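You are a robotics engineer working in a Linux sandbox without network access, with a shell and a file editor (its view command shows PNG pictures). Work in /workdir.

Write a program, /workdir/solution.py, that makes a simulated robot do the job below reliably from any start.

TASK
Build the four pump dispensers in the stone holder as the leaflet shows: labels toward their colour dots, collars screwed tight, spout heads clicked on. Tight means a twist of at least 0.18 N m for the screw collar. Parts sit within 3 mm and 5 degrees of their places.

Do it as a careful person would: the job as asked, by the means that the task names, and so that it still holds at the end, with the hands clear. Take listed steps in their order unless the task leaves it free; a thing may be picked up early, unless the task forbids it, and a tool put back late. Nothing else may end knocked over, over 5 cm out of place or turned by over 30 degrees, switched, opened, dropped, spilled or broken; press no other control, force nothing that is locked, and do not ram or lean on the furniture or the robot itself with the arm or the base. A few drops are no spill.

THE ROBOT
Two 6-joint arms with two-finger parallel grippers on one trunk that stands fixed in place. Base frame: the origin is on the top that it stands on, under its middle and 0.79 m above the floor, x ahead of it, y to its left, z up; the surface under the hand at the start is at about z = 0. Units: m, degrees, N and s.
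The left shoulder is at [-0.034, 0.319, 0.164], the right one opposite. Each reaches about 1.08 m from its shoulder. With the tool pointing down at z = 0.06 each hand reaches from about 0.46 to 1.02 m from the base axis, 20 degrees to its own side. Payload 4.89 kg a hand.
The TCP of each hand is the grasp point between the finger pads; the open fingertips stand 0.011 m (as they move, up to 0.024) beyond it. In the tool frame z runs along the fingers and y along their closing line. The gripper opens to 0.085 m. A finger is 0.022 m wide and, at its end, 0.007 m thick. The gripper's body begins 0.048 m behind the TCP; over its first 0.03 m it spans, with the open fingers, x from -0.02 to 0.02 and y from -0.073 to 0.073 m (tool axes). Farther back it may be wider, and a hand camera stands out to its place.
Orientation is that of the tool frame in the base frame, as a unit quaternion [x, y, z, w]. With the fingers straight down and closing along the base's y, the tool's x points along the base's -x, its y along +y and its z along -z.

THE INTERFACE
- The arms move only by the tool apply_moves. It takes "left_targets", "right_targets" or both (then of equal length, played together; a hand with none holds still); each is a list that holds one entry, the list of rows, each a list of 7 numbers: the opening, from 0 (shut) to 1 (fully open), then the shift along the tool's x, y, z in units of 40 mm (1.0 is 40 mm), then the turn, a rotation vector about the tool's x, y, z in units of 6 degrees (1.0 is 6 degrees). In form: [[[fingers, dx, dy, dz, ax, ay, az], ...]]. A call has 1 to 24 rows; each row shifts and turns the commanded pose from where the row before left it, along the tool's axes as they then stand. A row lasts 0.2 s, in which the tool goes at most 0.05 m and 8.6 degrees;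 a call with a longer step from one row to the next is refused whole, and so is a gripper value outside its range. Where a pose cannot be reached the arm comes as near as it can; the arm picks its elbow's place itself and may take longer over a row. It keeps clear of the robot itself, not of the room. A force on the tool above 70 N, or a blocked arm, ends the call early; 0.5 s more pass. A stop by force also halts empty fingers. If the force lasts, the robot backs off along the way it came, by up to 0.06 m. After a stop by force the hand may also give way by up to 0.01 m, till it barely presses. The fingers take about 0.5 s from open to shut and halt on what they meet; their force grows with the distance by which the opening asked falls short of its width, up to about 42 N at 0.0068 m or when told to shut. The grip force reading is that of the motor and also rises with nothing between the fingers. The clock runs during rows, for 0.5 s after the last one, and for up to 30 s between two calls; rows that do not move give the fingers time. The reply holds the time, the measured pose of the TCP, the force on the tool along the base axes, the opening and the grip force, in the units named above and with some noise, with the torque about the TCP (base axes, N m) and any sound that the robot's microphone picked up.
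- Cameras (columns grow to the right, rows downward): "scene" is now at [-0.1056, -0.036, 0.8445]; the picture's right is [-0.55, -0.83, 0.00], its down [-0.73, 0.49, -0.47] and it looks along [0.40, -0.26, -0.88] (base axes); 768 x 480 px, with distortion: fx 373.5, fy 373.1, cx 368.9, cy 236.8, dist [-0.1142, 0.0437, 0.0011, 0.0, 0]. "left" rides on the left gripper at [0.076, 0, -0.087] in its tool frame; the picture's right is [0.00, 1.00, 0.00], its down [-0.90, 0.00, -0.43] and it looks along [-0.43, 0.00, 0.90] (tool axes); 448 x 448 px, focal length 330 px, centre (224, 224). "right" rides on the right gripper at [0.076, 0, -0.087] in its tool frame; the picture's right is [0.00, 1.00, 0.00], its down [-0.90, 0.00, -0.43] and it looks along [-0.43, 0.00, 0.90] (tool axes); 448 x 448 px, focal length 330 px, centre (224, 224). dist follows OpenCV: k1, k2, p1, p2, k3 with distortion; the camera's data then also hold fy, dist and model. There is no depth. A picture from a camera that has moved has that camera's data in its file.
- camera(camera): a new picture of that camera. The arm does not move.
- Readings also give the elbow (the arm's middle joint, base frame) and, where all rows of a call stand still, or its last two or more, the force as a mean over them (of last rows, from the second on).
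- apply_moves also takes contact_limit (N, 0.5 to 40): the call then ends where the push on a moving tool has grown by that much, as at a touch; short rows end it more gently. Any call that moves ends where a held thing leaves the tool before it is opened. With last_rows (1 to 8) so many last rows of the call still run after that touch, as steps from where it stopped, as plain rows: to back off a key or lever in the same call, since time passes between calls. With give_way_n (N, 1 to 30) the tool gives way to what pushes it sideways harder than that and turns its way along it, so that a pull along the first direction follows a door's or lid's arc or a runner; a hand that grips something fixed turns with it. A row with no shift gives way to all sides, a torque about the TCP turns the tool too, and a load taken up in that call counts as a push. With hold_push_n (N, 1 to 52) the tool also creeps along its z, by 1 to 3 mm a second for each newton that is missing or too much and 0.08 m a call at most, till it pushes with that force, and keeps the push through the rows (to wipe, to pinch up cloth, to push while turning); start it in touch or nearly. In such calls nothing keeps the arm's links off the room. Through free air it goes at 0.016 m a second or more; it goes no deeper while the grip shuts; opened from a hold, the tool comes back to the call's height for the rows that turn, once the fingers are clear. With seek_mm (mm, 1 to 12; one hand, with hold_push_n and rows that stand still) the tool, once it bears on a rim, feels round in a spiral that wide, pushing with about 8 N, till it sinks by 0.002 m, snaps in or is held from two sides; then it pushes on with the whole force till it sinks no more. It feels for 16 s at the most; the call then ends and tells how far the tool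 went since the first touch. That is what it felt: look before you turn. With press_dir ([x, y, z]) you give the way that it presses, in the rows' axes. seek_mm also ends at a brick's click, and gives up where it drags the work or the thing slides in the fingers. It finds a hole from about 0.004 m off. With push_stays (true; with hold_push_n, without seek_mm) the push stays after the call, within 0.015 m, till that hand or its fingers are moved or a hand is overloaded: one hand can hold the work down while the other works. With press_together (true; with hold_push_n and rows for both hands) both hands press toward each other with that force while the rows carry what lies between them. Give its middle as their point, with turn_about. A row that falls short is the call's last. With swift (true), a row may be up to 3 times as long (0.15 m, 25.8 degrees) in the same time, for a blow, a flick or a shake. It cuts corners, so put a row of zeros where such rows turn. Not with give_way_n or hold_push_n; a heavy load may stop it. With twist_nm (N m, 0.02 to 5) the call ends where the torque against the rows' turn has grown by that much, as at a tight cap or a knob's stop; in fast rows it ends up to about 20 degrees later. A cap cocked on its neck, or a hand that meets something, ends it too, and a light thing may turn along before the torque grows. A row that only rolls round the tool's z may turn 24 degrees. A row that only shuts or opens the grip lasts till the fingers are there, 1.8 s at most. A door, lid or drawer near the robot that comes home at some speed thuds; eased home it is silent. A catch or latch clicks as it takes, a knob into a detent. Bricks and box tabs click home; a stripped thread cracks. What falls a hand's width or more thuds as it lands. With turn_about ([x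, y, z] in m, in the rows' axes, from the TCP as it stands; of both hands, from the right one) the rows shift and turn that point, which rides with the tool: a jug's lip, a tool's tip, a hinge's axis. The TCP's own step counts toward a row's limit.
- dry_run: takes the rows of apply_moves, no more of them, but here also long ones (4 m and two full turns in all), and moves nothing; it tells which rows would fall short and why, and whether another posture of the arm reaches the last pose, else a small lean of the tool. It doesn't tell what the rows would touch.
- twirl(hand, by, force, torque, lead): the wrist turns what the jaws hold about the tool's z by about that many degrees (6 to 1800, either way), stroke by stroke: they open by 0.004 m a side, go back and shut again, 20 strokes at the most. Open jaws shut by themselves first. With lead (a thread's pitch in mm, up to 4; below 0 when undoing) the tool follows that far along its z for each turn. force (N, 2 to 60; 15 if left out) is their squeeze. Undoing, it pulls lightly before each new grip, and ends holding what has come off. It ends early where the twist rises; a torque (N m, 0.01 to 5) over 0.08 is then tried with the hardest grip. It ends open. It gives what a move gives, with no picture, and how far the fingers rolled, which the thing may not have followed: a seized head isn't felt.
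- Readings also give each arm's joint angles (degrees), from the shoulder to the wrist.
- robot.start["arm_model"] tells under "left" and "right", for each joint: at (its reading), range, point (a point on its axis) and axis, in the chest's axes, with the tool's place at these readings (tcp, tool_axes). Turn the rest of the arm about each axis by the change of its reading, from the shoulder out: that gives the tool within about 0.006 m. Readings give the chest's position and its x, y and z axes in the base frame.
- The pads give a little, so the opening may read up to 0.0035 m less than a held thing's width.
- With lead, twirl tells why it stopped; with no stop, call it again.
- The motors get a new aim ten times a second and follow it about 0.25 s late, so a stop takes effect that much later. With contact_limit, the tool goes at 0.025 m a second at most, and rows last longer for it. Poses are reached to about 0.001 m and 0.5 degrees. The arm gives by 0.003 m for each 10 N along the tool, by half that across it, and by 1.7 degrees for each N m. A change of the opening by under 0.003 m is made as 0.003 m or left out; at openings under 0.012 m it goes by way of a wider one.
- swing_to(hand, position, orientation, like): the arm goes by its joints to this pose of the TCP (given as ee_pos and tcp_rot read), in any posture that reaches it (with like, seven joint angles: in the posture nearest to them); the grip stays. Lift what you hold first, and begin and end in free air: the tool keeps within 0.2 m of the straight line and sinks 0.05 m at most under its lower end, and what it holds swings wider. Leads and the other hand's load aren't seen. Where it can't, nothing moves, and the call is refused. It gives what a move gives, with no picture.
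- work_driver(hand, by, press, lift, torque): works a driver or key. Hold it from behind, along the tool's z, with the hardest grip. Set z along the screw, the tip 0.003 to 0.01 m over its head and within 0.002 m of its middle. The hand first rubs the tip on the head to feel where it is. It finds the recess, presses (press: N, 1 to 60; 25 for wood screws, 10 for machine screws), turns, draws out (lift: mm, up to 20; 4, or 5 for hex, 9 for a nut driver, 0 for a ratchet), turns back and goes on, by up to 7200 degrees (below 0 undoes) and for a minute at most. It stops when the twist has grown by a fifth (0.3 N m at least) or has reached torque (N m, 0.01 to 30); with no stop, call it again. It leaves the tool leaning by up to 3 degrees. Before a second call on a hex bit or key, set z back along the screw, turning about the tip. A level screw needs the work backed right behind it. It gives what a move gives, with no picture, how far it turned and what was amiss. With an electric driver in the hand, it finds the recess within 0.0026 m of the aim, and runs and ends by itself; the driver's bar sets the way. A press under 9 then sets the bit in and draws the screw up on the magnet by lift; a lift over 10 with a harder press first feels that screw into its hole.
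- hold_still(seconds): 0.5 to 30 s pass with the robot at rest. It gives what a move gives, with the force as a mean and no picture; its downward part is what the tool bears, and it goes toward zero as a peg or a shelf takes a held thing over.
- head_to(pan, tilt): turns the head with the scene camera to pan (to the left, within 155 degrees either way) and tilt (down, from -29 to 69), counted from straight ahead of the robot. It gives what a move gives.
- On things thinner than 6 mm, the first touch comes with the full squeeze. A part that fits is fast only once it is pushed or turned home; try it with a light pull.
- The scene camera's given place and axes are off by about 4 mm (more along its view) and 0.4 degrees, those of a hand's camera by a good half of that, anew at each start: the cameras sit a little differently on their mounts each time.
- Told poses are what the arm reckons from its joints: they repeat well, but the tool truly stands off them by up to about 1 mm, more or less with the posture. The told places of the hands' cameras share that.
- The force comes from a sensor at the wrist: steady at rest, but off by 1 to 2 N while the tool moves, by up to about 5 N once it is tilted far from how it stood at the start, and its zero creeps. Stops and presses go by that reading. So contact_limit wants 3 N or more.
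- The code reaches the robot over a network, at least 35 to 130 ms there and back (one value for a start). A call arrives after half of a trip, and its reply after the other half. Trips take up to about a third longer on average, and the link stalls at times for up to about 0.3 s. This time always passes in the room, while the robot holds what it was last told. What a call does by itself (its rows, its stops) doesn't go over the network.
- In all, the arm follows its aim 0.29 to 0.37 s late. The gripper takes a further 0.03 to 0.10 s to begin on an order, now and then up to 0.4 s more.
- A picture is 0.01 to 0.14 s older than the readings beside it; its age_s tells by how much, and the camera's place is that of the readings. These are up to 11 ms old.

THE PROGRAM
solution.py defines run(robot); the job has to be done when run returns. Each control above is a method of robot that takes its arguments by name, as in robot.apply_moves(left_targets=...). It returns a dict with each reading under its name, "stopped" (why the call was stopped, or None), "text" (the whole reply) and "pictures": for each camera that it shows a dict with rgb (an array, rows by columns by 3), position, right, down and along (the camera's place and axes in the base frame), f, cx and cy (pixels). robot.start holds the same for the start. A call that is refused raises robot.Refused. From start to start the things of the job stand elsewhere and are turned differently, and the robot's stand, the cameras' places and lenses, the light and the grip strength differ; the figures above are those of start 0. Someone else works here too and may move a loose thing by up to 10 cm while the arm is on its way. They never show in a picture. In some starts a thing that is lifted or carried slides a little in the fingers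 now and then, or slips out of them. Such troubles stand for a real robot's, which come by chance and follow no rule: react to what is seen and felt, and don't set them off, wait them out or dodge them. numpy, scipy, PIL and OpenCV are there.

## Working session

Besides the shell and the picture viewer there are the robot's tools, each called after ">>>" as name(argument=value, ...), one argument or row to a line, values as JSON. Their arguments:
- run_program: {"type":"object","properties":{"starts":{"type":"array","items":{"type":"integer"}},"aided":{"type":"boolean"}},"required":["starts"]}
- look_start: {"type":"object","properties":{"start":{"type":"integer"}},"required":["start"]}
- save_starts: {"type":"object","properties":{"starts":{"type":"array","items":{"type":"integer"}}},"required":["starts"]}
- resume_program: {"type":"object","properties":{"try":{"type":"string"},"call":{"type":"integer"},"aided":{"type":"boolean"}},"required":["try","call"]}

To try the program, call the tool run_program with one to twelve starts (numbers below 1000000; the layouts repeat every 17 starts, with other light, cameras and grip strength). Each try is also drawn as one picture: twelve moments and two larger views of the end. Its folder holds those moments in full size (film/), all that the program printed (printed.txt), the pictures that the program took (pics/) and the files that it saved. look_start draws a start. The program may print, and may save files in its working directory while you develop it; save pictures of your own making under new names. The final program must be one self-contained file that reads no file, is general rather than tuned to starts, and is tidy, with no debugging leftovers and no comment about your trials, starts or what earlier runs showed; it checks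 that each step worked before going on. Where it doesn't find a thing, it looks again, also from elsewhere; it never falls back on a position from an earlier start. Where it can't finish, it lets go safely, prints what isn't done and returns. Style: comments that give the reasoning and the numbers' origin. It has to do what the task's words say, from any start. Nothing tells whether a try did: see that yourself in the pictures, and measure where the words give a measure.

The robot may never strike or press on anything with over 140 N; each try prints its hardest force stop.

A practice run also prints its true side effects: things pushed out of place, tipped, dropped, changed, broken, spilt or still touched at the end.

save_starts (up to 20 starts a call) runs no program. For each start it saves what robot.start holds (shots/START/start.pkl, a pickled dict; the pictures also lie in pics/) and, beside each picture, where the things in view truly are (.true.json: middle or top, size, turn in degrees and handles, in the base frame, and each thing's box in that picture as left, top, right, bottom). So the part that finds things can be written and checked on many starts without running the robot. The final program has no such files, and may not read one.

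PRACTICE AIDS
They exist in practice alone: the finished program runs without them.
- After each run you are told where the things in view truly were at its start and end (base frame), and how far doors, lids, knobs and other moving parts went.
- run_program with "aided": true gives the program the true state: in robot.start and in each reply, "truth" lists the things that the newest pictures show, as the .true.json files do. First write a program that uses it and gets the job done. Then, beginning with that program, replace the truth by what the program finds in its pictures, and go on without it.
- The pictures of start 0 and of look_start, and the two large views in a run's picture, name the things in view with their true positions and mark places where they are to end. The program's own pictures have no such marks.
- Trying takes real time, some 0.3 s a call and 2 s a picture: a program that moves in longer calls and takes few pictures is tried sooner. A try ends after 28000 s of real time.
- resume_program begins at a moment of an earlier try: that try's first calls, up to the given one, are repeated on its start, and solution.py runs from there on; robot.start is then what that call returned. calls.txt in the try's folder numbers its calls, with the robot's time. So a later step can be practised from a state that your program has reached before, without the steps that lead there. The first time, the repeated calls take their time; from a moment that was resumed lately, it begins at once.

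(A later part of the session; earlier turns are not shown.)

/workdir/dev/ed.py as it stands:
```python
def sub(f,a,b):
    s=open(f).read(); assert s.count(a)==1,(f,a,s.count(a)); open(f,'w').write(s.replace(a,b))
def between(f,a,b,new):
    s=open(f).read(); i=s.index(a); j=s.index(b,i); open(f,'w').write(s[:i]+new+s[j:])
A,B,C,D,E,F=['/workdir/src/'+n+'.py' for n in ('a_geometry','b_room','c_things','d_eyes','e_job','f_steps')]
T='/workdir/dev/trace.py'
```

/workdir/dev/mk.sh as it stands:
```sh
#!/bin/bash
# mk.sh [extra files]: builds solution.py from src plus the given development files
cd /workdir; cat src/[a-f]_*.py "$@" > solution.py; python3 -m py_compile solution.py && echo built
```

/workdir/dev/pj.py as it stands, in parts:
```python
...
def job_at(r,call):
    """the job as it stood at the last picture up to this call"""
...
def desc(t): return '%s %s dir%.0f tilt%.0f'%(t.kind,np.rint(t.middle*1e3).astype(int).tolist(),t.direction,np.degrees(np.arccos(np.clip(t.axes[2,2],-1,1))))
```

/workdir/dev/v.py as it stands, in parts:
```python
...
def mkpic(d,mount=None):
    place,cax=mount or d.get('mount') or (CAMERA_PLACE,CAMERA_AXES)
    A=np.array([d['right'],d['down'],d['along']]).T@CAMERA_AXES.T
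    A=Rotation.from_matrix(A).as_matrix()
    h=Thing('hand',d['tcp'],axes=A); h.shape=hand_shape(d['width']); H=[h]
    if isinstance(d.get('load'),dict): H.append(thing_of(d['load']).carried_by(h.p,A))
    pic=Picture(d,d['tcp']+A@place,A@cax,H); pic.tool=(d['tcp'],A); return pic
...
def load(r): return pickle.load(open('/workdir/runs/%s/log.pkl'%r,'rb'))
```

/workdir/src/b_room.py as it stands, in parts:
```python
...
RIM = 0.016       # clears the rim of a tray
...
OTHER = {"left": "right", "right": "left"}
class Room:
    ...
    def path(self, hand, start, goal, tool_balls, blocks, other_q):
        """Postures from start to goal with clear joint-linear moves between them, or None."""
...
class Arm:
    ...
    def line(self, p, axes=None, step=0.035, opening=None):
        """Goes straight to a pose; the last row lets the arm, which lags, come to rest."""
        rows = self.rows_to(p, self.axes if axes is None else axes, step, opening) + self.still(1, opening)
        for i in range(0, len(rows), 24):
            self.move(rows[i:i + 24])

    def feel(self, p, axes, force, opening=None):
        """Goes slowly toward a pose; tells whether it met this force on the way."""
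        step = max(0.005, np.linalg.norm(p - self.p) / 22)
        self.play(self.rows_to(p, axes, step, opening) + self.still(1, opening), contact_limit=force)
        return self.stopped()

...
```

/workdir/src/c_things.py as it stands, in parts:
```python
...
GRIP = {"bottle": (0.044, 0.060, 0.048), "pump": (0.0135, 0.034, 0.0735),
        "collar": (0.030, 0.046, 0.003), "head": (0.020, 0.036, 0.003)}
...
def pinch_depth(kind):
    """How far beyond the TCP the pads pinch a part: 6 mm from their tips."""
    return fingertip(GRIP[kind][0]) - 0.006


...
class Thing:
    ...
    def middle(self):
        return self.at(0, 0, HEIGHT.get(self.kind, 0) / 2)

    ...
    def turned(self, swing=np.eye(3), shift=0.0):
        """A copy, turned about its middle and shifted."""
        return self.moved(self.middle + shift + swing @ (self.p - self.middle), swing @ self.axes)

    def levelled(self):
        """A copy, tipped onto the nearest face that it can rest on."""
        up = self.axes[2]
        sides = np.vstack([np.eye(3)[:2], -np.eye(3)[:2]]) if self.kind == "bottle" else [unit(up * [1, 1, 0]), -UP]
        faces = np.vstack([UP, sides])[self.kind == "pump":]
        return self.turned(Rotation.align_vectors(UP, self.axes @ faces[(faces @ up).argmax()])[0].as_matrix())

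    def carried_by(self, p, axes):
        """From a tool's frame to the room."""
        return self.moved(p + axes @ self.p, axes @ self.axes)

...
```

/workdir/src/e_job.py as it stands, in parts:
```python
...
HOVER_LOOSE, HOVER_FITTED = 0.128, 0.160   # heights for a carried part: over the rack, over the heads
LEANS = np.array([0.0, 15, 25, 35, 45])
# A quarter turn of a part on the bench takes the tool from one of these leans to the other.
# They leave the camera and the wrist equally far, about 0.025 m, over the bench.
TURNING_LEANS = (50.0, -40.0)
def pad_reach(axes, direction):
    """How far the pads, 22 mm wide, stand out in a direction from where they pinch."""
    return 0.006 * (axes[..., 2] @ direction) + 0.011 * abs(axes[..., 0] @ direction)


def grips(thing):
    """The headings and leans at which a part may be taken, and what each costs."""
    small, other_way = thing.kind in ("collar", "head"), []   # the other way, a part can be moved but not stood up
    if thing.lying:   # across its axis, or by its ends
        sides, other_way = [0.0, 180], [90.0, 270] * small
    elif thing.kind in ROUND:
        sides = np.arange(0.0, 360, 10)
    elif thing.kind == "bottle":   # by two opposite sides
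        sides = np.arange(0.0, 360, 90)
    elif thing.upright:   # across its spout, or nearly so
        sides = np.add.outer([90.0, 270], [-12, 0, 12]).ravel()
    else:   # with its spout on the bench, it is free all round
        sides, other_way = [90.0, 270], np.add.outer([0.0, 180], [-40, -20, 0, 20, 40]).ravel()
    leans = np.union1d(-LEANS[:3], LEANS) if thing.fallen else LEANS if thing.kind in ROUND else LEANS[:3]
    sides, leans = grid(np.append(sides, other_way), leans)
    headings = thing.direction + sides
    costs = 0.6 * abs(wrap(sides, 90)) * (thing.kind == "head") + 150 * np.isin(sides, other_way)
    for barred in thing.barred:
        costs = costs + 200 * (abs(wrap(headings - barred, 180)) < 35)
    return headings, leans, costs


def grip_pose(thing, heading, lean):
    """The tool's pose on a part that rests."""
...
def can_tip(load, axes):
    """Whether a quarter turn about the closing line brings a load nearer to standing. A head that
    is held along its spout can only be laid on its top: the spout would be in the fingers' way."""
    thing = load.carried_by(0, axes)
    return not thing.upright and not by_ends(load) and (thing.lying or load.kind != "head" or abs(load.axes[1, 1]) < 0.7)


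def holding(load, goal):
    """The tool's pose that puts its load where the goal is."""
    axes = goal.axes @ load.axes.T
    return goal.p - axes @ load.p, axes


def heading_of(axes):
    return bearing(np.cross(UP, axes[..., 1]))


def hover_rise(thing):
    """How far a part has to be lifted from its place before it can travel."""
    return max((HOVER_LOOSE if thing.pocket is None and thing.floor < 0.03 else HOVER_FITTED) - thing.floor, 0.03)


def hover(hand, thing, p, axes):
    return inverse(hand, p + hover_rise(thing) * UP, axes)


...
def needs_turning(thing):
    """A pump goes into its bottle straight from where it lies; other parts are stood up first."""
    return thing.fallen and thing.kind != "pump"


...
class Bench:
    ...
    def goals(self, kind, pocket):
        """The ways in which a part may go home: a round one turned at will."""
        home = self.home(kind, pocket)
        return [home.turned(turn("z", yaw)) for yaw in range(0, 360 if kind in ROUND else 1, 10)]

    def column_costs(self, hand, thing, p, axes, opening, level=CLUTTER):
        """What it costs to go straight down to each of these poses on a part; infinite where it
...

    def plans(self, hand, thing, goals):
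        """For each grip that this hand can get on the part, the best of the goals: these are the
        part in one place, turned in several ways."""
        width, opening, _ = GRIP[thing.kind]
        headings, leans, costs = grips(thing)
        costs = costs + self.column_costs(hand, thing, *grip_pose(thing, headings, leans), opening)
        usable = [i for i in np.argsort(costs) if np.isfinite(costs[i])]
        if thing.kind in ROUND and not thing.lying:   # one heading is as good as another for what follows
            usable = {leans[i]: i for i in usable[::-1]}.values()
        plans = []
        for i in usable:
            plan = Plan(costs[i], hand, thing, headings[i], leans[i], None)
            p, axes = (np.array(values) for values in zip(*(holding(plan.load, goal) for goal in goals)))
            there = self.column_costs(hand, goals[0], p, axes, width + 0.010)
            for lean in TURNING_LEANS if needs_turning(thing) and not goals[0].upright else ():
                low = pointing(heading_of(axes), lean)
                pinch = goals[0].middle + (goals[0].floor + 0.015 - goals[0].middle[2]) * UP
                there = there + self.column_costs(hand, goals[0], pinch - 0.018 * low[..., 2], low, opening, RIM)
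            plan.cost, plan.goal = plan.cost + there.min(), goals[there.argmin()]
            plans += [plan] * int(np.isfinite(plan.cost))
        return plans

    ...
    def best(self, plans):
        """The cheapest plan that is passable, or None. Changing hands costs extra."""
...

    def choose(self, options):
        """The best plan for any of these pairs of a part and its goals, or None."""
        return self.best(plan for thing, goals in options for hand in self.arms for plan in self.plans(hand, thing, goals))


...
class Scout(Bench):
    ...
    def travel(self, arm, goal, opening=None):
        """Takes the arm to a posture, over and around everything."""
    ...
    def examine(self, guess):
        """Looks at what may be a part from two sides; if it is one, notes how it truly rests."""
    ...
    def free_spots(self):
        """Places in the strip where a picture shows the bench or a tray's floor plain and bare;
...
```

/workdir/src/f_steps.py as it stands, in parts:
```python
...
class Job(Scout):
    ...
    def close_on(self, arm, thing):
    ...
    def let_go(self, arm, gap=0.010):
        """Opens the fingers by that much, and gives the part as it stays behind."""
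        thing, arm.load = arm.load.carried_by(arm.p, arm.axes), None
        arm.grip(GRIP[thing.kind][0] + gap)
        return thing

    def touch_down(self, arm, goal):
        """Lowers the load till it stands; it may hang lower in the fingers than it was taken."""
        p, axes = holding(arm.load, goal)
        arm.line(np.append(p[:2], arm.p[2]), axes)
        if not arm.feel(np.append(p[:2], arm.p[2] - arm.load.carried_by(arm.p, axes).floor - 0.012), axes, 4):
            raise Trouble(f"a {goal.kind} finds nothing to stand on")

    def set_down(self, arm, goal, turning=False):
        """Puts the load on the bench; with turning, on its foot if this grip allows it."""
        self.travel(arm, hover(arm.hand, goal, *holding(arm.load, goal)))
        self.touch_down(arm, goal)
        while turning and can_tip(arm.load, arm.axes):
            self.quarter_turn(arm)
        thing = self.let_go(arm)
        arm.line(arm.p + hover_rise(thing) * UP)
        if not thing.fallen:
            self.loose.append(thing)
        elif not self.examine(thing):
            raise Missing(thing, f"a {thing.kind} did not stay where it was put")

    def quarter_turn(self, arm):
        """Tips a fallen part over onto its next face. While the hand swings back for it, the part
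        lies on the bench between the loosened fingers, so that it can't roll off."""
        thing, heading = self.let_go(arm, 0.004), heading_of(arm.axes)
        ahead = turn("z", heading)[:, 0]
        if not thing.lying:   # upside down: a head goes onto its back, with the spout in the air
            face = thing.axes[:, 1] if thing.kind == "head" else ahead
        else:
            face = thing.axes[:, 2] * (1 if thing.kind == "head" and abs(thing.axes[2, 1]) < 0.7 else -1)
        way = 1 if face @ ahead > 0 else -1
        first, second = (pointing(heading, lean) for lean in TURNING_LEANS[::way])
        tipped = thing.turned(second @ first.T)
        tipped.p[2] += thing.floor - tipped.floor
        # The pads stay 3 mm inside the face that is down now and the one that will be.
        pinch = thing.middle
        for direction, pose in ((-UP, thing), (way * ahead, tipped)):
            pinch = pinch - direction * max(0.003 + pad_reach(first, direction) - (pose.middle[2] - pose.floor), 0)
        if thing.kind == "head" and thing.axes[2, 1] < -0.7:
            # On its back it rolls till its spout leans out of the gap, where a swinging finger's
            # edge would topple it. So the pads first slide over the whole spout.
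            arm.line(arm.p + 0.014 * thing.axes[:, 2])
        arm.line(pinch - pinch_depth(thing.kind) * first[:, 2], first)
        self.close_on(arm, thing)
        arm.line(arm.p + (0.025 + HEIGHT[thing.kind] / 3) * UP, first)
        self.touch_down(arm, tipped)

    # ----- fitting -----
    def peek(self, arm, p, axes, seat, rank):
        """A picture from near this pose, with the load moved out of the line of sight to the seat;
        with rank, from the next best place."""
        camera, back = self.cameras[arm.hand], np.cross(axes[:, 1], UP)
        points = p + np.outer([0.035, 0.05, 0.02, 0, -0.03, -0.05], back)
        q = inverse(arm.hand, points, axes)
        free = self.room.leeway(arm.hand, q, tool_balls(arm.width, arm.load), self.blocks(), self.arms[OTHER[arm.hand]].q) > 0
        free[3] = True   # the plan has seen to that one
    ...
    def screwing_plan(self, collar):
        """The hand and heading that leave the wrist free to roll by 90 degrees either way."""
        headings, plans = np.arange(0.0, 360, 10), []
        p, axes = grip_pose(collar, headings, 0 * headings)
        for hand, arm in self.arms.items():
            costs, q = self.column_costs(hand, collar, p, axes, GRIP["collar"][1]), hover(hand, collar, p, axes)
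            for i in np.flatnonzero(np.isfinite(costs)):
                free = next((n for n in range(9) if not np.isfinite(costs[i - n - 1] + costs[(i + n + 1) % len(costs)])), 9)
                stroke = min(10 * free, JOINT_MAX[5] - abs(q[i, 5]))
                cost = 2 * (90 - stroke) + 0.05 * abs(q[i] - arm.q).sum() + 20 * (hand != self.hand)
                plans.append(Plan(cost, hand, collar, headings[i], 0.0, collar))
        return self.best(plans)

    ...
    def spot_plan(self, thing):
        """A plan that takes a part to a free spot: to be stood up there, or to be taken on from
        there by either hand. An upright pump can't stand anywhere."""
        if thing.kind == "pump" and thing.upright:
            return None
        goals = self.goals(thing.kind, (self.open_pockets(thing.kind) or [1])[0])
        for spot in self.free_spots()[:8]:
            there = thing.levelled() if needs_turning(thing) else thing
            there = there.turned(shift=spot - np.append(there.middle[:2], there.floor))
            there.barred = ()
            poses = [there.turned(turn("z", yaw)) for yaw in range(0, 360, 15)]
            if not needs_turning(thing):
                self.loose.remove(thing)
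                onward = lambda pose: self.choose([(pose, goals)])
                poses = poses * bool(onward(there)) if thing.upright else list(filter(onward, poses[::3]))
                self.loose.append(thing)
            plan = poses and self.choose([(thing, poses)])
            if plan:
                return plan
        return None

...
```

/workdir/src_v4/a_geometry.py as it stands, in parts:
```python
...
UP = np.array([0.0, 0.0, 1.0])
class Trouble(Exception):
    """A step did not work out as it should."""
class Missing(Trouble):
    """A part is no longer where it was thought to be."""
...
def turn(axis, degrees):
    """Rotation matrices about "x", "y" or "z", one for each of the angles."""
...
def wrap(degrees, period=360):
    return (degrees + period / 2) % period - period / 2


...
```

```bash
cd /workdir; cat dev/v.py; echo -----; cat dev/sim.py; echo ----; cat dev/notable.sh dev/drops.sh dev/drill.sh; cat dev/logm.py; ls runs/029_start15 | head; ls runs/024_start2 | head
```

```text
import sys,pickle,glob,time; sys.path.insert(0,'/workdir/dev')
from logm import sheet
for f in sorted(glob.glob('/workdir/src/[a-f]_*.py')): exec(compile(open(f).read(),f,'exec'))
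np.set_printoptions(precision=2,suppress=True,linewidth=200)
NAMES = {'stone holder':'holder','square bottle':'bottle','dip tube pump':'pump','screw collar':'collar','spout head':'head'}
def truth(d):
    out=[]
    for t in d['truth']:
        if t['name'] in NAMES and t['tilt']<8:
            k=NAMES[t['name']]; th=Thing(k,np.array(t['centre'])-HEIGHT[k]/2*UP,t['yaw'])
            if k=='head': th.p=th.at(0,0.010,0)
            out.append(th)
    return out
def thing_of(s):
    t=Thing(s['kind'],s['p'],axes=s['axes']); t.pocket=s['pocket']; t.shape=s['shape'] if s['kind']=='rack' else SHAPES[s['kind']][-len(s['shape']):]; return t
def things(d): return [thing_of(s) for s in d['things']]
def mkpic(d,mount=None):
    place,cax=mount or d.get('mount') or (CAMERA_PLACE,CAMERA_AXES)
    A=np.array([d['right'],d['down'],d['along']]).T@CAMERA_AXES.T
    A=Rotation.from_matrix(A).as_matrix()
    h=Thing('hand',d['tcp'],axes=A); h.shape=hand_shape(d['width']); H=[h]
    if isinstance(d.get('load'),dict): H.append(thing_of(d['load']).carried_by(h.p,A))
    pic=Picture(d,d['tcp']+A@place,A@cax,H); pic.tool=(d['tcp'],A); return pic
def overlay(pic,items,centre=None,w=120,out=480,gain=None,others=[]):
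    if centre is None: c=np.array([224,224]); w=448
    else: c=pic.project(centre)
    s=out/w; M=np.array([[-s,0,out/2+s*c[0]],[0,-s,out/2+s*c[1]]])
    im=cv2.warpAffine(pic.rgb,M,(out,out),flags=cv2.INTER_CUBIC)[...,::-1]
    im=np.clip(im*(gain or min(3,220/max(np.percentile(im,97),1))),0,255).astype(np.uint8).copy()
    for th,col in items:
        P,N=pic.edges(th,[t for t in pic.hand if t.kind!=th.kind]+others,2.0)
        for q in pic.project(P)@M[:,:2].T+M[:,2]: cv2.circle(im,tuple(np.round(q*8).astype(int)),8,col,-1,cv2.LINE_AA,3)
    return im
def load(r): return pickle.load(open('/workdir/runs/%s/log.pkl'%r,'rb'))
-----
import sys; sys.path.insert(0,'/workdir/dev')
from v import *
import v
class FakeRobot:
    start=pickle.load(open('/workdir/shots/12/start.pkl','rb'))
v.Camera=lambda arm: None
def layout(rng):
    dy=rng.choice([0.1,0.05,0,-0.05,-0.1]); T=[]
    while True:
        H=Thing('holder',[rng.uniform(0.245,0.34),rng.uniform(-0.31,-0.155)+dy,0],rng.choice([0,180,90,-90])+rng.normal(0,12))
        pts=np.array([H.at(x,y,0) for x in np.linspace(-.14,.14,9) for y in (-.043,.043)])
        if pts[:,1].min()>-0.40+dy and pts[:,1].max()<-0.06+dy and np.hypot(pts[:,0]-0.06,pts[:,1]+0.42).min()>0.12 and pts[:,0].max()<0.475: break
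    for x in (0.206,0.272,0.338,0.404): T.append(Thing('pump',[x,-0.493+dy,0.009]))
    rack=[block((0.305,-0.493+dy),0.125,0.016,0.049)]
    def free(p,r): return distances(np.array([[p[0],p[1],0.01]]),rack+H.blocks()+[b for t in T for b in t.blocks()])[0]>r and np.hypot(p[0]-0.06,p[1]+0.42)>0.125
    def put(kind,f,r,yaw):
        while True:
            p=f()
            if free(p,r): T.append(Thing(kind,p,yaw)); return
    for x,y in ((0.42,-0.021),(0.42,0.057),(0.343,-0.021),(0.343,0.057)):
        if rng.random()<0.75 and free((x,y+dy),0.04): T.append(Thing('bottle',[x,y+dy,0.006],-90))
        else: put('bottle',lambda:[rng.uniform(.24,.435),rng.uniform(-0.03,0.12)+dy,0.006],0.045,rng.uniform(0,360))
    for i in range(4):
        if rng.random()<0.6: put('collar',lambda:[rng.uniform(.18,.425),-0.435+dy+rng.uniform(-.015,.015),0.006],0.026,0)
        else: put('collar',lambda:[rng.uniform(.14,.435),rng.choice([rng.uniform(-0.59,-0.525),rng.uniform(-0.39,-0.37)],p=[.8,.2])+dy,0.0],0.026,0)
        put('head',lambda:[rng.uniform(.16,.32),rng.uniform(-0.3,0.12)+dy,0.0],0.04,rng.uniform(0,360))
    return H,T
def make(name):
    job=Job(FakeRobot)
    if name.isdigit(): job.holder,job.loose=layout(np.random.default_rng(int(name)))
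    else:
        T=[]
        for d in load(name):
            if d['tag']!='look_at': break
            T+=[t for t in truth(d) if not any(np.linalg.norm(t.p-o.p)<0.005 for o in T)]
        job.holder=[t for t in T if t.kind=='holder'][0]; job.loose=[t for t in T if t.kind!='holder']
    job.find_rack()
    for h in job.arms: job.arms[h].q=PARKED[h].copy()
    job.dots=np.eye(4)
    for t,c in zip([t for t in job.loose if t.kind=='bottle'],np.random.default_rng(1).permutation(4)): t.colour=job.dots[c]; t.faced=True
    across=[t.p[1] for t in job.things() if t.kind in ("bottle","pump","holder")]; job.strip=min(across),max(across)+0.02
    def spots():
        x,y=grid(np.arange(0.16,0.42,0.015),np.arange(*job.strip,0.015)); S=np.column_stack([x,y,0*x+0.003]); room=distances(S,job.blocks()); C=[]
        for i in np.argsort(-np.minimum(room,0.1)):
            if room[i]>0.045 and abs(S[i,1]-(0.6*job.strip[1]+0.4*job.strip[0]))<0.25 and all(np.linalg.norm(S[i]-s)>0.035 for s in C): C.append(S[i])
        return C
    job.free_spots=spots
    out=job.out=[]
    def go(plan):
        if plan.hand!=job.hand: job.arms[job.hand].q=PARKED[job.hand].copy()
        job.hand=plan.hand; job.arms[plan.hand].q=hover(plan.hand,plan.goal,*holding(plan.load,plan.goal))
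    def pick(plan):
        job.loose.remove(plan.thing); go(plan); out.append(plan.hand[0].upper()+('%.0f'%plan.lean if plan.lean else ''))
    def place(arm,goal,rank):
        goal.p[2]+=UNSCREWED*(goal.kind=='collar'); job.built[goal.pocket][goal.kind]=goal
    def set_down(arm,goal,turning=False):
        out[-1]+='(spot %s)'%goal.p[:2]
        job.loose.append(Thing(goal.kind,np.append(goal.middle[:2],0.003),goal.direction) if turning else goal)
    def tighten(k):
        plan=job.screwing_plan(job.built[k]['collar']); job.tight[k]=True; job.built[k]['collar'].p[2]-=UNSCREWED
        if plan: go(plan)
        out.append('s%s%.0f'%(plan.hand[0],plan.cost) if plan else 'FAIL-screw')
    job.pick,job.place,job.set_down,job.tighten=pick,place,set_down,tighten
    return job
def simulate(name):
    job=make(name); t0=time.time()
    near=min(np.hypot(*(job.home('bottle',k).p-SHOULDER)[:2]) for k in range(4))
    for kind in STEPS:
        for n in range(10):
            if not job.open_pockets(kind): break
            try: job.fit_one(kind)
            except Trouble as t:
                job.out.append('FAIL-%s%s'%(kind,[np.round(t.p[:2],2).tolist() for t in job.loose if t.kind==kind]))
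                job.loose=[t for t in job.loose if t.kind!=kind]
                for k in job.open_pockets(kind): job.built[k][kind]=job.home(kind,k)
        while job.untight(): job.tighten(job.untight()[0])
        job.out.append('|')
    print(name,'rack %.2f near %.3f'%(job.rack.p[1],near),' '.join(job.out),'%.0fs'%(time.time()-t0),flush=True)
if __name__=='__main__':
    for s in sys.argv[1:]: simulate(s)
----
#!/bin/bash
# notable.sh run : only lines that are out of the ordinary
grep -v "changed by as much\|^    feel.*False\|^    read\|heard: snap\|strokes: [0-9]'\]$\|rose to the torque\|^    screw\|gauge rise -\?0\." /workdir/runs/$1/printed.txt | cut -c1-${2:-160} \
| grep -v "measure.*moved \[ *-\?[0-2]\.[0-9]* *-\?[0-2]\.[0-9]* *-\?[0-3]\.[0-9]* *\].*sc \(0.[6789]\|1.0\).*\(ERR \[ *-\?[01]\.. *-\?[01]\.. *-\?[01]\.. *\]\( -\?[0-2]\)\?\( truetilt 1\)\?\|no truth)\|[0-9]\)$" \
| grep -v "in_hand.*moved \[ *-\?[01]\.[0-9]* *-\?[01]\.[0-9]* *-\?0\.[0-9]* *\] turn \[ *-\?[01]\.[0-9]* *-\?[01]\.[0-9]* *-\?[012]\.[0-9]* *\] sc 0.[6789].\( ERR \[ *-\?[01]\.. *-\?[01]\.. *-\?[01]\.. *\]\( -\?[0-2]\)\?\( truetilt 1\)\?\| (no truth)\)\?$" \
| grep -v "^    feel.*True off \[ *-\?[01]\.. *-\?[01]\.. *\([5678]\|15\|16\)\.. *\]"
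#!/bin/bash
# drops.sh run : the story of the troubles only
sed -n '/^PICK/,$p' /workdir/runs/$1/printed.txt | grep -v "spots\|^    feel\|^    read\|^    in_hand.*moved\|^    measure.*moved\|snap\|TIDY\|heard: thud'\]$\|slipped out\|^    screw\|gauge" | sed 's/ cpu [0-9]* real [0-9]*//; s/heading/h/; s/   */  /g' | cut -c1-${2:-150} | uniq -c | sed 's/^ *1 //'
#!/bin/bash
sed -n '/^PICK/,$p' /workdir/runs/$1/printed.txt | grep -v "spots\|^    feel\|^    read\|^    in_hand.*moved\|^    measure.*moved\|snap\|TIDY\|heard: thud'\]$\|slipped out\|^    screw\|gauge\|^Not done" | sed 's/ cpu [0-9]* real [0-9]*//; s/heading/h/; s/   */  /g' | cut -c1-${2:-170} | uniq -c | sed 's/^ *1 //'
import sys,pickle,cv2,numpy as np
def sheet(ims,out,cols,scale=1):
    ims=[cv2.resize(i,None,fx=scale,fy=scale,interpolation=cv2.INTER_CUBIC if scale>=1 else cv2.INTER_AREA) for i in ims]
    while len(ims)%cols: ims.append(np.zeros_like(ims[0]))
    cv2.imwrite(out,np.vstack([np.hstack(ims[i:i+cols]) for i in range(0,len(ims),cols)]))
def show(p,label='',gain=None):
    im=p['rgb'][::-1,::-1,::-1].astype(float)
    g=gain or min(3,200/np.percentile(im,97))
    im=np.clip(im*g,0,255).astype(np.uint8).copy(); cv2.putText(im,label,(5,18),0,0.55,(0,255,255),1); return im
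if __name__=='__main__':
    L=pickle.load(open(sys.argv[1]+'/log.pkl','rb'))
    sheet([show(L[int(i)],i+' '+L[int(i)]['tag']) for i in sys.argv[4:]],'tmp/m.png',int(sys.argv[2]),float(sys.argv[3]))
calls.txt
film
film.png
log.pkl
pics
printed.txt
solution.py
calls.txt
film
film.png
log.pkl
pics
printed.txt
solution.py
```

```bash
cd /workdir; cp -r src src_v5; dev/mk.sh dev/trace.py
```

```text
built
```

>>> run_program(
  starts=[17,19],
  aided=true,
)

```text
start 17: the program ran to its end; ended at 1079 s after 399 calls; force stops 0; side effects: none; picture: runs/030_start17/film.png
truly, at the start (base frame, m): stone holder middle [0.336, -0.215, 0.016], turned -12.0 degrees; square bottle middle [0.43, -0.005, 0.053], turned -88.0 degrees; square bottle middle [0.35, 0.07, 0.053], turned -88.0 degrees; square bottle middle [0.427, 0.073, 0.053], turned -88.0 degrees; square bottle middle [0.316, -0.009, 0.053], turned -108.0 degrees; dip tube pump middle [0.404, -0.493, 0.06], turned -90.0 degrees; screw collar middle [0.242, -0.429, 0.015], turned -5.0 degrees; spout head middle [0.291, 0.115, 0.01], turned -21.0 degrees; spout head middle [0.209, -0.102, 0.01], turned -140.0 degrees; spout head middle [0.197, 0.066, 0.016], turned 157.0 degrees; screw collar middle [0.404, -0.435, 0.015], turned -90.0 degrees; spout head middle [0.248, -0.002, 0.016], turned -122.0 degrees; flip lid middle [0.535, 0.002, 0.179], turned to -0.0 degrees (shut 0.0, open 150.0); bottle cap middle [0.561, -0.124, 0.15], turned -87.0 degrees; lotion bottle middle [0.535, 0.002, 0.087], turned -90.0 degrees; bottle cap middle [0.559, -0.243, 0.185], turned -88.0 degrees
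truly, at the end (base frame, m): stone holder middle [0.336, -0.215, 0.016], turned -12.0 degrees; square bottle middle [0.237, -0.192, 0.057], turned -13.0 degrees; square bottle middle [0.304, -0.207, 0.057], turned -12.0 degrees; square bottle middle [0.37, -0.222, 0.057], turned -12.0 degrees; square bottle middle [0.437, -0.236, 0.057], turned -12.0 degrees; dip tube pump middle [0.437, -0.236, 0.084], turned -27.0 degrees; screw collar middle [0.37, -0.222, 0.099], turned -43.0 degrees; spout head middle [0.435, -0.246, 0.133], turned -12.0 degrees; screw collar middle [0.237, -0.192, 0.099], turned 31.0 degrees; spout head middle [0.234, -0.202, 0.133], turned -12.0 degrees; screw collar middle [0.304, -0.207, 0.099], turned -135.0 degrees; spout head middle [0.368, -0.232, 0.133], turned -12.0 degrees; screw collar middle [0.437, -0.236, 0.099], turned -6.0 degrees; spout head middle [0.301, -0.216, 0.133], turned -13.0 degrees; spray bottle middle [0.6, 0.5, 0.135], turned -75.0 degrees; face cloth middle [0.341, 0.409, 0.003], its own corners [[0.178, 0.559, 0.004], [0.191, 0.257, 0.004], [0.495, 0.265, 0.003], [0.481, 0.566, 0.006]], 100% lying open
truly, parts that move: flip lid turns from 0 (shut) to 150 (open) degrees: -0 at the start, -0 to -0 on the way, -0 at the end
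0.5] 1 sc 0.79 ERR [-0.3  0.3  0. ] 0
    feel #351 t1002 False off [1.8 0.3 0.3] f [-0.3  0.4  0.6] w 36.0
    measure pic[83, 84] head moved [ 0.  -0.1  0. ] -0 sc 0.84 ERR [-0.2  0.2  0. ] 0
    feel #354 t1005 False off [ 0.1 -0.3  0.4] f [0.4 0.4 0.3] w 36.0
    feel #356 t1008 False off [0.1 0.4 0.1] f [-0.1  0.4 -0.1] w 36.0
    in_hand pic85 moved [ 0.1 -0.1 -0.1] turn [-0.1  0.4  1.5] sc 0.70 ERR [ 0.1 -0.5 -1.1] 1
    in_hand pic86 moved [ 0.  -0.  -0.1] turn [0.1 0.3 0.1] sc 0.76 ERR [ 0.1  1.  -0.7] 1 truetilt 1
    measure pic[86] pump moved [-0.3  0.7  0. ] 0 sc 0.84 ERR [-0.2 -0.   0. ]
    feel #363 t1020 False off [ 0.4 -0.8  0.3] f [-0.3  0.3  0.6] w 20.2
    in_hand pic87 moved [-0.  -0.1  0.1] turn [-0.1  0.1  0.2] sc 0.74 ERR [-0.5  0.8 -0.7] 0 truetilt 1
    feel #366 t1023 False off [ 0.2 -0.5 -0.2] f [-0.4  0.6  0.2] w 20.2
    feel #368 t1026 True off [ 0.1  0.  15. ] f [-0.3  0.5 -0.7] w 20.2
      #369 t1027 apply_moves ['heard: snap']
    feel #369 t1027 True off [1.1 0.1 8. ] f [-0.3  0.6  1.3] w 20.2
    measure pic[88] head moved [0.6 0.1 0. ] -1 sc 0.85 ERR [0.2 0.3 0.5] 0 truetilt 1
PICK #372 t1030 right head [ 215.7 -110.4    0. ] y-140 heading 130 lean 0 cost 3 -> 0 head [ 236.6 -192.8  122.5] y-12 cpu 169 real 1130
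    measure pic[89] head moved [-0.2  0.5 -0. ] 0 sc 0.85 ERR [ 0.  -0.3 -0. ] 1
    feel #375 t1041 False off [ 0.3 -0.1  0.1] f [0.2 0.1 0.5] w 36.4
    measure pic[89, 90] head moved [-0. -0.  0.] -0 sc 0.82 ERR [ 0.  -0.3 -0. ] 0
    feel #377 t1044 False off [ 0.1 -1.   0. ] f [0.2 0.8 0.3] w 36.4
    feel #379 t1046 False off [0.6 0.1 0.6] f [-0.3  0.3  0.4] w 36.4
    in_hand pic91 moved [-0.2  0.1 -0. ] turn [-0.2  0.6  0.2] sc 0.73 ERR [ 0.2 -0.  -0. ] 0
    in_hand pic92 moved [-0.1 -0.  -0.1] turn [-0.1  0.3  0.2] sc 0.75 ERR [-0.4  0.6 -0. ] -0 truetilt 1
    measure pic[92] pump moved [-0.6  0.9  0. ] 0 sc 0.88 ERR [0.  0.1 0. ]
    feel #386 t1059 False off [0.  0.2 0.4] f [0.3 0.3 0.1] w 20.2
    in_hand pic93 moved [0.  0.  0.1] turn [-0.1 -0.1  0.3] sc 0.77 ERR [-0.3  0.5 -0.4] -1 truetilt 1
    feel #389 t1062 False off [0.3 0.1 0.6] f [0.2 0.3 0.3] w 20.2
    feel #391 t1064 True off [-0.5 -0.5 15.7] f [ 0.   0.7 -0.9] w 20.2
      #392 t1066 apply_moves ['heard: snap']
    feel #392 t1066 True off [1.  0.1 8.2] f [-0.3  0.8  1.9] w 20.2
    measure pic[94] head moved [-0.1  0.2  0. ] 0 sc 0.82 ERR [-0.2  0.5 -0.5] 0 truetilt 1
All four dispensers are built.
END #399 t1079 cpu 175 real 1186

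start 19: the program ran to its end; ended at 1121 s after 402 calls; force stops 0; side effects: none; picture: runs/030_start19/film.png
truly, at the start (base frame, m): stone holder middle [0.275, -0.221, 0.016], turned -175.0 degrees; square bottle middle [0.42, -0.021, 0.053], turned -90.0 degrees; square bottle middle [0.282, 0.123, 0.047], turned -180.0 degrees; square bottle middle [0.42, 0.057, 0.053], turned -90.0 degrees; square bottle middle [0.343, -0.021, 0.053], turned -90.0 degrees; dip tube pump middle [0.206, -0.493, 0.06], turned -90.0 degrees; dip tube pump middle [0.272, -0.493, 0.06], turned -90.0 degrees; dip tube pump middle [0.338, -0.493, 0.06], turned -90.0 degrees; dip tube pump middle [0.404, -0.493, 0.06], turned -90.0 degrees; screw collar middle [0.206, -0.435, 0.015], turned -90.0 degrees; spout head middle [0.2, 0.108, 0.01], turned -45.0 degrees; screw collar middle [0.289, -0.436, 0.015], turned -164.0 degrees; spout head middle [0.262, 0.004, 0.016], turned -88.0 degrees; screw collar middle [0.352, -0.574, 0.009], turned -79.0 degrees; spout head middle [0.177, 0.032, 0.016], turned -73.0 degrees; screw collar middle [0.404, -0.435, 0.015], turned -90.0 degrees
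truly, at the end (base frame, m): stone holder middle [0.275, -0.221, 0.016], turned -175.0 degrees; square bottle middle [0.377, -0.213, 0.057], turned -176.0 degrees; square bottle middle [0.308, -0.219, 0.057], turned -175.0 degrees; square bottle middle [0.241, -0.224, 0.057], turned -176.0 degrees; square bottle middle [0.173, -0.229, 0.057], turned -175.0 degrees; dip tube pump middle [0.377, -0.214, 0.084], turned -36.0 degrees; screw collar middle [0.173, -0.229, 0.099], turned -120.0 degrees; spout head middle [0.376, -0.204, 0.133], turned -175.0 degrees; screw collar middle [0.241, -0.224, 0.099], turned 142.0 degrees; spout head middle [0.24, -0.215, 0.133], turned -175.0 degrees; screw collar middle [0.377, -0.213, 0.099], turned -30.0 degrees; spout head middle [0.307, -0.209, 0.133], turned -175.0 degrees; screw collar middle [0.308, -0.219, 0.099], turned -20.0 degrees; spout head middle [0.171, -0.219, 0.133], turned -176.0 degrees; spray bottle middle [0.6, 0.5, 0.135], turned -75.0 degrees; face cloth middle [0.341, 0.409, 0.003], its own corners [[0.178, 0.559, 0.004], [0.191, 0.257, 0.004], [0.495, 0.265, 0.003], [0.481, 0.566, 0.006]], 100% lying open
 y-175 cpu 198 real 1129
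    measure pic[87] head moved [ 0.2  0.2 -0.3] 0 sc 0.86 ERR [-0.2  0.4  0. ] 1
    feel #358 t1051 False off [-0.1  0.3  0.1] f [ 0.  -0.2 -0.5] w 36.1
    measure pic[87, 88] head moved [-0.1  0.   0. ] 0 sc 0.87 ERR [-0.3  0.4  0. ] 1
    feel #360 t1053 False off [ 0.  -0.1  0.3] f [-0.5 -0.6 -1.4] w 36.1
    feel #361 t1055 False off [ 0.1 -0.1 -0.5] f [-0.4  0.7 -1. ] w 36.1
    in_hand pic89 moved [-0.   0.  -0.1] turn [-0.1  0.6  1.4] sc 0.67 ERR [-0.2 -0.4 -1. ] 0
    in_hand pic90 moved [-0.1  0.1 -0.1] turn [0.  0.3 0.1] sc 0.82 ERR [ 0.1 -0.6  0.1] 0 truetilt 1
    measure pic[90] pump moved [ 0.7 -0.1  0. ] 0 sc 0.94 ERR [-0.6 -0.4 -0. ]
    feel #368 t1068 False off [0.2 0.1 0.3] f [-0.3  0.7 -0.3] w 20.0
    in_hand pic91 moved [-0.   0.1  0. ] turn [ 0.1  0.1 -0.3] sc 0.78 ERR [-0.5 -0.4 -0.7] 1 truetilt 1
    feel #370 t1069 False off [ 0.1 -0.1  0.3] f [-0.4  0.7 -1. ] w 20.0
    feel #371 t1071 True off [ 0.2 -0.2 15.4] f [ 0.3 -0.1 -2.2] w 20.0
      #372 t1072 apply_moves ['heard: snap']
    feel #372 t1072 True off [0.5 0.5 8.2] f [-0.2  0.8  0.3] w 20.0
    measure pic[92] head moved [ 0.5 -0.3  0. ] -1 sc 0.71 ERR [0.1 0.2 0.5] -1 truetilt 1
PICK #375 t1074 right head [ 222.6 -101.2    0.1] y61 heading 151 lean 0 cost 3 -> 3 head [ 172.8 -229.5  122.5] y-175 cpu 205 real 1173
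    measure pic[93] head moved [-0.1 -0.  -0.1] 1 sc 0.86 (no truth)
    feel #378 t1084 False off [ 0.5  0.5 -0.5] f [ 0.   0.2 -0.9] w 35.7
    measure pic[93, 94] head moved [ 0.1  0.  -0. ] -0 sc 0.76 (no truth)
    feel #381 t1087 False off [-0.4  0.7  0.1] f [ 0.4  0.  -0.8] w 35.7
    feel #383 t1090 False off [-0.1  0.2 -0.5] f [ 0.3  0.3 -1.5] w 35.7
    in_hand pic95 moved [-0.3 -0.  -0. ] turn [-0.2  1.8  0.3] sc 0.73 (no truth)
    in_hand pic96 moved [-0.1 -0.1  0.1] turn [-0.4 -0.2 -0.3] sc 0.79 (no truth)
    measure pic[96] pump moved [-0.6 -0.5  0. ] 0 sc 0.84 ERR [ 0.3 -0.4 -0. ]
    feel #390 t1104 False off [-0.1 -0.2  0.5] f [-0.3  0.7 -1. ] w 20.0
    in_hand pic97 moved [-0.1 -0.1  0.1] turn [-0.3  0.1  0.2] sc 0.79 (no truth)
    feel #393 t1107 False off [-0.2 -0.3 -0.9] f [ 0.4  0.4 -1.7] w 20.0
    feel #395 t1110 True off [ 0.1 -0.1 16.3] f [ 0.5  0.2 -2.9] w 20.0
      #396 t1111 apply_moves ['heard: snap']
    feel #396 t1111 True off [-0.1  0.5  8.6] f [0.4 0.3 0.2] w 20.0
    measure pic[98] head moved [-0.1  0.5  0. ] -0 sc 0.85 (no truth)
All four dispensers are built.
END #402 t1122 cpu 212 real 1231
```

```bash
cd /workdir; cat > tmp/e1.py <<'EOF'
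import sys; sys.path.insert(0,'/workdir/dev')
from ed import *
sub(E,'''LEANS = np.array([0.0, 15, 25, 35, 45])
''','''HEADINGS, LEANS = np.arange(0.0, 360, 10), np.array([0.0, 15, 25, 35, 45])
''')
sub(E,'''        sides = np.arange(0.0, 360, 10)
''','''        sides = HEADINGS
''')
sub(E,'''            for lean in TURNING_LEANS if needs_turning(thing) and not goals[0].upright else ():
                low = pointing(heading_of(axes), lean)
                pinch = goals[0].middle + (goals[0].floor + 0.015 - goals[0].middle[2]) * UP
                there = there + self.column_costs(hand, goals[0], pinch - 0.018 * low[..., 2], low, opening, RIM)
''','')
sub(E,'''    def plans(self, hand, thing, goals):
''','''    def lean_costs(self, hand, thing, leans, headings=HEADINGS):
        """What it costs, for each heading, to hold a part on a free spot with each of these leans."""
        pinch = np.append(thing.middle[:2], thing.floor + 0.015)
        return sum(self.column_costs(hand, thing, pinch - 0.018 * axes[..., 2], axes, GRIP[thing.kind][1], RIM)
                   for axes in (pointing(headings, lean) for lean in leans))

    def can_turn(self, hand, thing):
        """Whether this hand has the room to tip a part over where it lies."""
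        return all(np.isfinite(self.lean_costs(hand, thing, (0, lean))).any() for lean in TURNING_LEANS)

    def plans(self, hand, thing, goals):
''')
sub(E,'''    def choose(self, options):
        """The best plan for any of these pairs of a part and its goals, or None."""
        return self.best(plan for thing, goals in options for hand in self.arms for plan in self.plans(hand, thing, goals))
''','''    def choose(self, options, hands=OTHER):
        """The best plan for any of these pairs of a part and its goals, or None."""
        return self.best(plan for thing, goals in options for hand in hands for plan in self.plans(hand, thing, goals))
''')
between(F,'    def touch_down(self, arm, goal):','    # ----- fitting -----','''    def touch_down(self, arm, goal):
        """Carries the load to a place on the bench and lowers it till it stands; it may hang lower
        in the fingers than it was taken."""
        p, axes = holding(arm.load, goal)
        self.travel(arm, hover(arm.hand, goal, p, axes))
        arm.line(np.append(p[:2], arm.p[2]), axes)
        if not arm.feel(np.append(p[:2], arm.p[2] - arm.load.carried_by(arm.p, axes).floor - 0.012), axes, 4):
            raise Trouble(f"a {goal.kind} finds nothing to stand on")

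    def set_down(self, arm, goal, turning=False):
        """Puts the load on the bench; with turning, on its foot if this grip allows it."""
        self.touch_down(arm, goal)
        while turning and can_tip(arm.load, arm.axes):
            self.quarter_turn(arm)
        thing = self.let_go(arm)
        arm.line(arm.p + hover_rise(thing) * UP)
        if not thing.fallen:
            self.loose.append(thing)
        elif not self.examine(thing):
            raise Missing(thing, f"a {thing.kind} did not stay where it was put")

    def quarter_turn(self, arm):
        """Tips the load over onto its next face: the hand takes it leaning one way and puts it down
        leaning the other, each at a heading where there is room for that."""
        thing, heading = arm.load.carried_by(arm.p, arm.axes), heading_of(arm.axes)
        ahead = turn("z", heading)[:, 0]
        if not thing.lying:   # upside down: a head goes onto its back, with the spout in the air
            face = thing.axes[:, 1] if thing.kind == "head" else ahead
        else:
            face = thing.axes[:, 2] * (1 if thing.kind == "head" and abs(thing.axes[2, 1]) < 0.7 else -1)
        way = 1 if face @ ahead > 0 else -1
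        first, second = TURNING_LEANS[::way]
        if not np.isfinite(self.lean_costs(arm.hand, thing, [first], np.array([heading]))[0]):
            self.regrip(arm, 0, way)
            self.swing_load(arm, 0, first)
        self.regrip(arm, first, way)
        self.swing_load(arm, second, 0)

    def regrip(self, arm, lean, way):
        """Takes a new grip on a load that is to be tipped forward (way 1) or back (-1). While the
        hand swings, the part lies between the loosened fingers, so that it can't roll off."""
        thing, heading = self.let_go(arm, 0.004), heading_of(arm.axes)
        axes, tipped = pointing(heading, lean), thing.turned(pointing(heading, -90 * way) @ pointing(heading).T)
        # The pads stay 3 mm inside the face that is down now and the one that will be.
        pinch = thing.middle
        for direction, pose in ((-UP, thing), (way * turn("z", heading)[:, 0], tipped)):
            pinch = pinch - direction * max(0.003 + pad_reach(axes, direction) - (pose.middle[2] - pose.floor), 0)
        if thing.kind == "head" and thing.axes[2, 1] < -0.7 and arm.axes[:, 2] @ thing.axes[:, 2] > 0.3:
            # On its back it rolls till its spout leans out of the gap, where a swinging finger's
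            # edge would topple it. So the pads first slide over the whole spout.
            arm.line(arm.p + 0.014 * thing.axes[:, 2])
        arm.line(pinch - pinch_depth(thing.kind) * axes[:, 2], axes)
        self.close_on(arm, thing)

    def swing_load(self, arm, lean, later):
        """Lifts the load and puts it back on its spot with this lean of the tool, at a heading that
        also leaves room for a later one."""
        thing = arm.load.carried_by(arm.p, arm.axes)
        costs = self.lean_costs(arm.hand, thing, (lean, later)) + 0.02 * abs(wrap(HEADINGS - heading_of(arm.axes)))
        if not np.isfinite(costs).any():
            raise Trouble(f"there is no room to turn a {thing.kind} over")
        goal = thing.turned(pointing(HEADINGS[costs.argmin()], lean) @ arm.axes.T)
        goal.p[2] += thing.floor - goal.floor
        self.origin = thing
        arm.line(arm.p + hover_rise(thing) * UP, step=0.02)
        self.touch_down(arm, goal)

''')
sub(F,'''        headings, plans = np.arange(0.0, 360, 10), []
        p, axes = grip_pose(collar, headings, 0 * headings)
''','''        (p, axes), plans = grip_pose(collar, HEADINGS, 0 * HEADINGS), []
''')
sub(F,"collar, headings[i], 0.0, collar))","collar, HEADINGS[i], 0.0, collar))")
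sub(F,'''            poses = [there.turned(turn("z", yaw)) for yaw in range(0, 360, 15)]
            if not needs_turning(thing):
''','''            poses = [there.turned(turn("z", yaw)) for yaw in range(0, 360, 15)]
            hands = [hand for hand in self.arms if there.upright or not needs_turning(thing) or self.can_turn(hand, there)]
            if not needs_turning(thing):
''')
sub(F,"plan = poses and self.choose([(thing, poses)])","plan = poses and self.choose([(thing, poses)], hands)")
EOF
python3 tmp/e1.py; dev/mk.sh dev/trace.py
cat > tmp/t_plan2.py <<'EOF'
import sys; sys.path.insert(0,'/workdir/dev')
from pj import *
for r,call,kind in [('029_start15',110,'collar'),('029_start15',251,'bottle'),('029_start1',155,'head'),('029_start1',183,'bottle'),('029_start1',213,'collar'),('029_start1',239,'head'),('026_start11',281,'head')]:
    j=job_at(r,call)
    for t in [t for t in j.loose if t.fallen and t.kind==kind]:
        print(r,call,desc(t),'strip',np.round(j.strip,2))
        h,l,c=grips(t)
        for hand in j.arms:
            cc=j.column_costs(hand,t,*grip_pose(t,h,l),GRIP[kind][1]); ok=np.isfinite(cc)
            print('   ',hand,'pick options',ok.sum(),sorted(set(np.rint(h[ok]%360).astype(int).tolist()))[:12])
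        n=[]
        for spot in j.free_spots()[:8]:
            there=t.levelled(); there=there.turned(shift=spot-np.append(there.middle[:2],there.floor))
            n.append(((spot[:2]*1e3).astype(int).tolist(),[[int(np.isfinite(j.lean_costs(hand,there,(0,l))).sum()) for l in TURNING_LEANS] for hand in j.arms]))
        print('    turning headings',n)
        t0=time.time(); p=j.spot_plan(t); print('    plan',p and (p.hand,p.heading,p.lean,desc(p.goal)),'%.1fs'%(time.time()-t0))
EOF
export OMP_NUM_THREADS=1 OPENBLAS_NUM_THREADS=1; python3 tmp/t_plan2.py
```

```text
built
029_start15 110 collar [328, -383, 18] dir-15 tilt88 strip [-0.49  0.08]
    left pick options 11 [75, 165, 255, 345]
    right pick options 10 [75, 165, 255]
    turning headings [([294, -284], [[0, 2], [0, 5]]), ([384, -284], [[1, 3], [3, 4]]), ([339, -284], [[1, 2], [2, 4]]), ([160, -254], [[3, 9], [0, 0]]), ([264, 60], [[0, 0], [0, 0]]), ([399, -329], [[1, 4], [6, 1]]), ([414, -254], [[1, 6], [2, 3]]), ([204, -29], [[5, 3], [4, 5]])]
    plan ('right', np.float64(165.08381628022767), np.float64(-0.0), 'collar [385, -285, 18] dir0 tilt90') 2.7s
029_start15 251 bottle [420, 47, 28] dir-90 tilt90 strip [-0.49  0.08]
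    left pick options 0 []
    right pick options 0 []
    turning headings [([294, -284], [[0, 2], [0, 5]]), ([369, -299], [[1, 2], [4, 5]]), ([339, -269], [[0, 2], [2, 3]]), ([264, -14], [[2, 3], [2, 7]]), ([264, 60], [[0, 0], [0, 0]]), ([160, -254], [[3, 8], [0, 0]]), ([324, -314], [[2, 1], [4, 3]]), ([414, -254], [[1, 6], [2, 3]])]
    plan None 2.7s
029_start1 155 head [281, -90, 6] dir-92 tilt90 strip [-0.49  0.08]
    left pick options 12 [88, 178, 268, 358]
    right pick options 12 [88, 178, 268, 358]
    turning headings [([399, -132], [[2, 6], [0, 6]]), ([204, -12], [[9, 5], [6, 11]]), ([354, -132], [[4, 5], [4, 5]]), ([324, -162], [[0, 9], [8, 8]]), ([249, -12], [[6, 6], [3, 9]]), ([204, 32], [[3, 3], [3, 5]]), ([160, -342], [[0, 0], [0, 0]])]
    plan ('left', np.float64(88.41316378855896), np.float64(-0.0), 'head [400, -133, 13] dir-47 tilt90') 0.7s
029_start1 183 bottle [352, -171, 33] dir82 tilt76 strip [-0.49  0.08]
    left pick options 12 [82, 262]
    right pick options 12 [82, 262]
    turning headings [([219, -12], [[7, 7], [4, 11]]), ([160, -342], [[0, 0], [0, 0]]), ([264, -27], [[3, 3], [2, 6]]), ([204, 32], [[3, 3], [2, 3]]), ([204, -342], [[0, 0], [0, 0]])]
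    plan ('left', np.float64(82.48989931151011), np.float64(-0.0), 'bottle [220, -13, 25] dir127 tilt90') 1.0s
029_start1 213 collar [400, -384, 9] dir0 tilt179 strip [-0.49  0.08]
    left pick options 87 [0, 10, 20, 30, 40, 50, 60, 70, 80, 90, 100, 110]
    right pick options 116 [0, 10, 20, 30, 40, 50, 60, 70, 80, 90, 100, 110]
    turning headings [([219, -12], [[8, 7], [5, 11]]), ([175, -357], [[0, 0], [0, 0]]), ([204, 32], [[3, 3], [2, 4]]), ([264, -27], [[3, 3], [2, 6]])]
    plan ('left', np.float64(120.29595154691319), np.float64(-15.0), 'collar [220, -13, 12] dir30 tilt180') 3.1s
029_start1 239 head [281, -90, 6] dir-92 tilt90 strip [-0.49  0.08]
    left pick options 12 [88, 178, 268, 358]
    right pick options 12 [88, 178, 268, 358]
    turning headings [([219, -12], [[8, 7], [5, 11]]), ([175, -357], [[0, 0], [0, 0]]), ([264, -27], [[3, 3], [2, 6]])]
    plan ('left', np.float64(88.41316378855896), np.float64(-0.0), 'head [220, -13, 13] dir-17 tilt90') 1.1s
029_start1 239 head [198, 91, 19] dir-103 tilt14 strip [-0.49  0.08]
    left pick options 18 [77, 167, 257, 347]
    right pick options 16 [77, 167, 257, 347]
    turning headings [([219, -12], [[8, 7], [5, 11]]), ([175, -357], [[0, 0], [0, 0]]), ([264, -27], [[3, 3], [2, 6]])]
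    plan ('left', np.float64(77.38739549215043), np.float64(-0.0), 'head [220, -13, 13] dir44 tilt0') 1.0s
026_start11 281 head [199, -141, 11] dir44 tilt174 strip [-0.49  0.09]
    left pick options 0 []
    right pick options 0 []
    turning headings [([160, -268], [[0, 1], [0, 0]]), ([414, -238], [[1, 2], [4, 6]]), ([414, -193], [[2, 5], [3, 5]]), ([189, -238], [[0, 2], [0, 0]]), ([160, -313], [[0, 0], [0, 0]]), ([399, -343], [[0, 2], [3, 3]]), ([414, -148], [[3, 3], [2, 3]])]
    plan None 1.2s
```

```bash
cd /workdir; export OMP_NUM_THREADS=1 OPENBLAS_NUM_THREADS=1; cat > tmp/t_turn2.py <<'EOF'
import sys; sys.path.insert(0,'/workdir/dev')
from pj import *
import glob,os
runs=sys.argv[1:]
for r in runs:
    L=load(r); picks=[d for d in L if d['tag']=='pick']
    out=[]
    for d in (picks[0],picks[9],picks[17],picks[-3]):
        j=job_at(r,d['call'])
        # the survey picture nearest to the strip's middle
        mid=0.6*j.strip[1]+0.4*j.strip[0]
        pic=min((mkpic(x) for x in L[:5]),key=lambda p:abs(p.p[1]-mid)); j.look_at=lambda *a,**k: pic
        S=j.free_spots(); row=[]
        for spot in S[:8]:
            there=Thing('bottle',spot)
            row.append(max(min(int(np.isfinite(j.lean_costs(hand,there,(0,l))).sum()) for l in TURNING_LEANS) for hand in j.arms))
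        out.append('%d:%s'%(len(S),''.join('%d'%min(x,9) for x in row)))
    print(r,out,flush=True)
EOF
ls runs | tr '\n' ' '; (python3 tmp/t_turn2.py 024_start14 024_start16 024_start2 024_start5 024_start7 024_start9 > tmp/o1.txt 2>&1 &) ; python3 tmp/t_turn2.py 030_start17 030_start19 021_start0 020_start3 025_start4 025_start6 025_start8; sleep 5; cat tmp/o1.txt
```

```text
002_start1 004_start12 005_start12 006_start12 007_start12 008_start12 009_start12 010_start12 011_start12 012_start12 013_start14 014_start14 015_start12 016_start0 017_start0 018_start13 018_start3 019_start14 019_start7 020_start0 020_start3 021_start0 021_start13 022_start13 023_start3 024_start14 024_start16 024_start2 024_start5 024_start7 024_start9 025_start2 025_start4 025_start6 025_start8 026_start10 026_start11 027_start10 028_start10 029_start1 029_start15 030_start17 030_start19 030_start17 ['11:01101210', '12:01700900', '12:01600700', '12:01600700']
030_start19 ['11:00000409', '11:00000997', '11:00000946', '11:00001913']
021_start0 ['5:01309', '5:07307', '5:06207', '6:106207']
020_start3 ['9:34392573', '10:67598673', '10:57598672', '9:36565965']
025_start4 ['12:00082100', '11:00092111', '9:00000160', '12:00032100']
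025_start6 ['10:43446003', '10:57423600', '8:57426007', '10:75531500']
025_start8 ['8:90619493', '9:95529949', '9:95229949', '10:95219814']
024_start14 ['10:14005909', '10:14004909', '10:00000808', '12:00000007']
024_start16 ['4:3101', '5:79091', '5:79091', '6:970919']
Traceback (most recent call last):
  File "/workdir/tmp/t_turn2.py", line 8, in <module>
    for d in (picks[0],picks[9],picks[17],picks[-3]):
              ~~~~~^^^
IndexError: list index out of range
```

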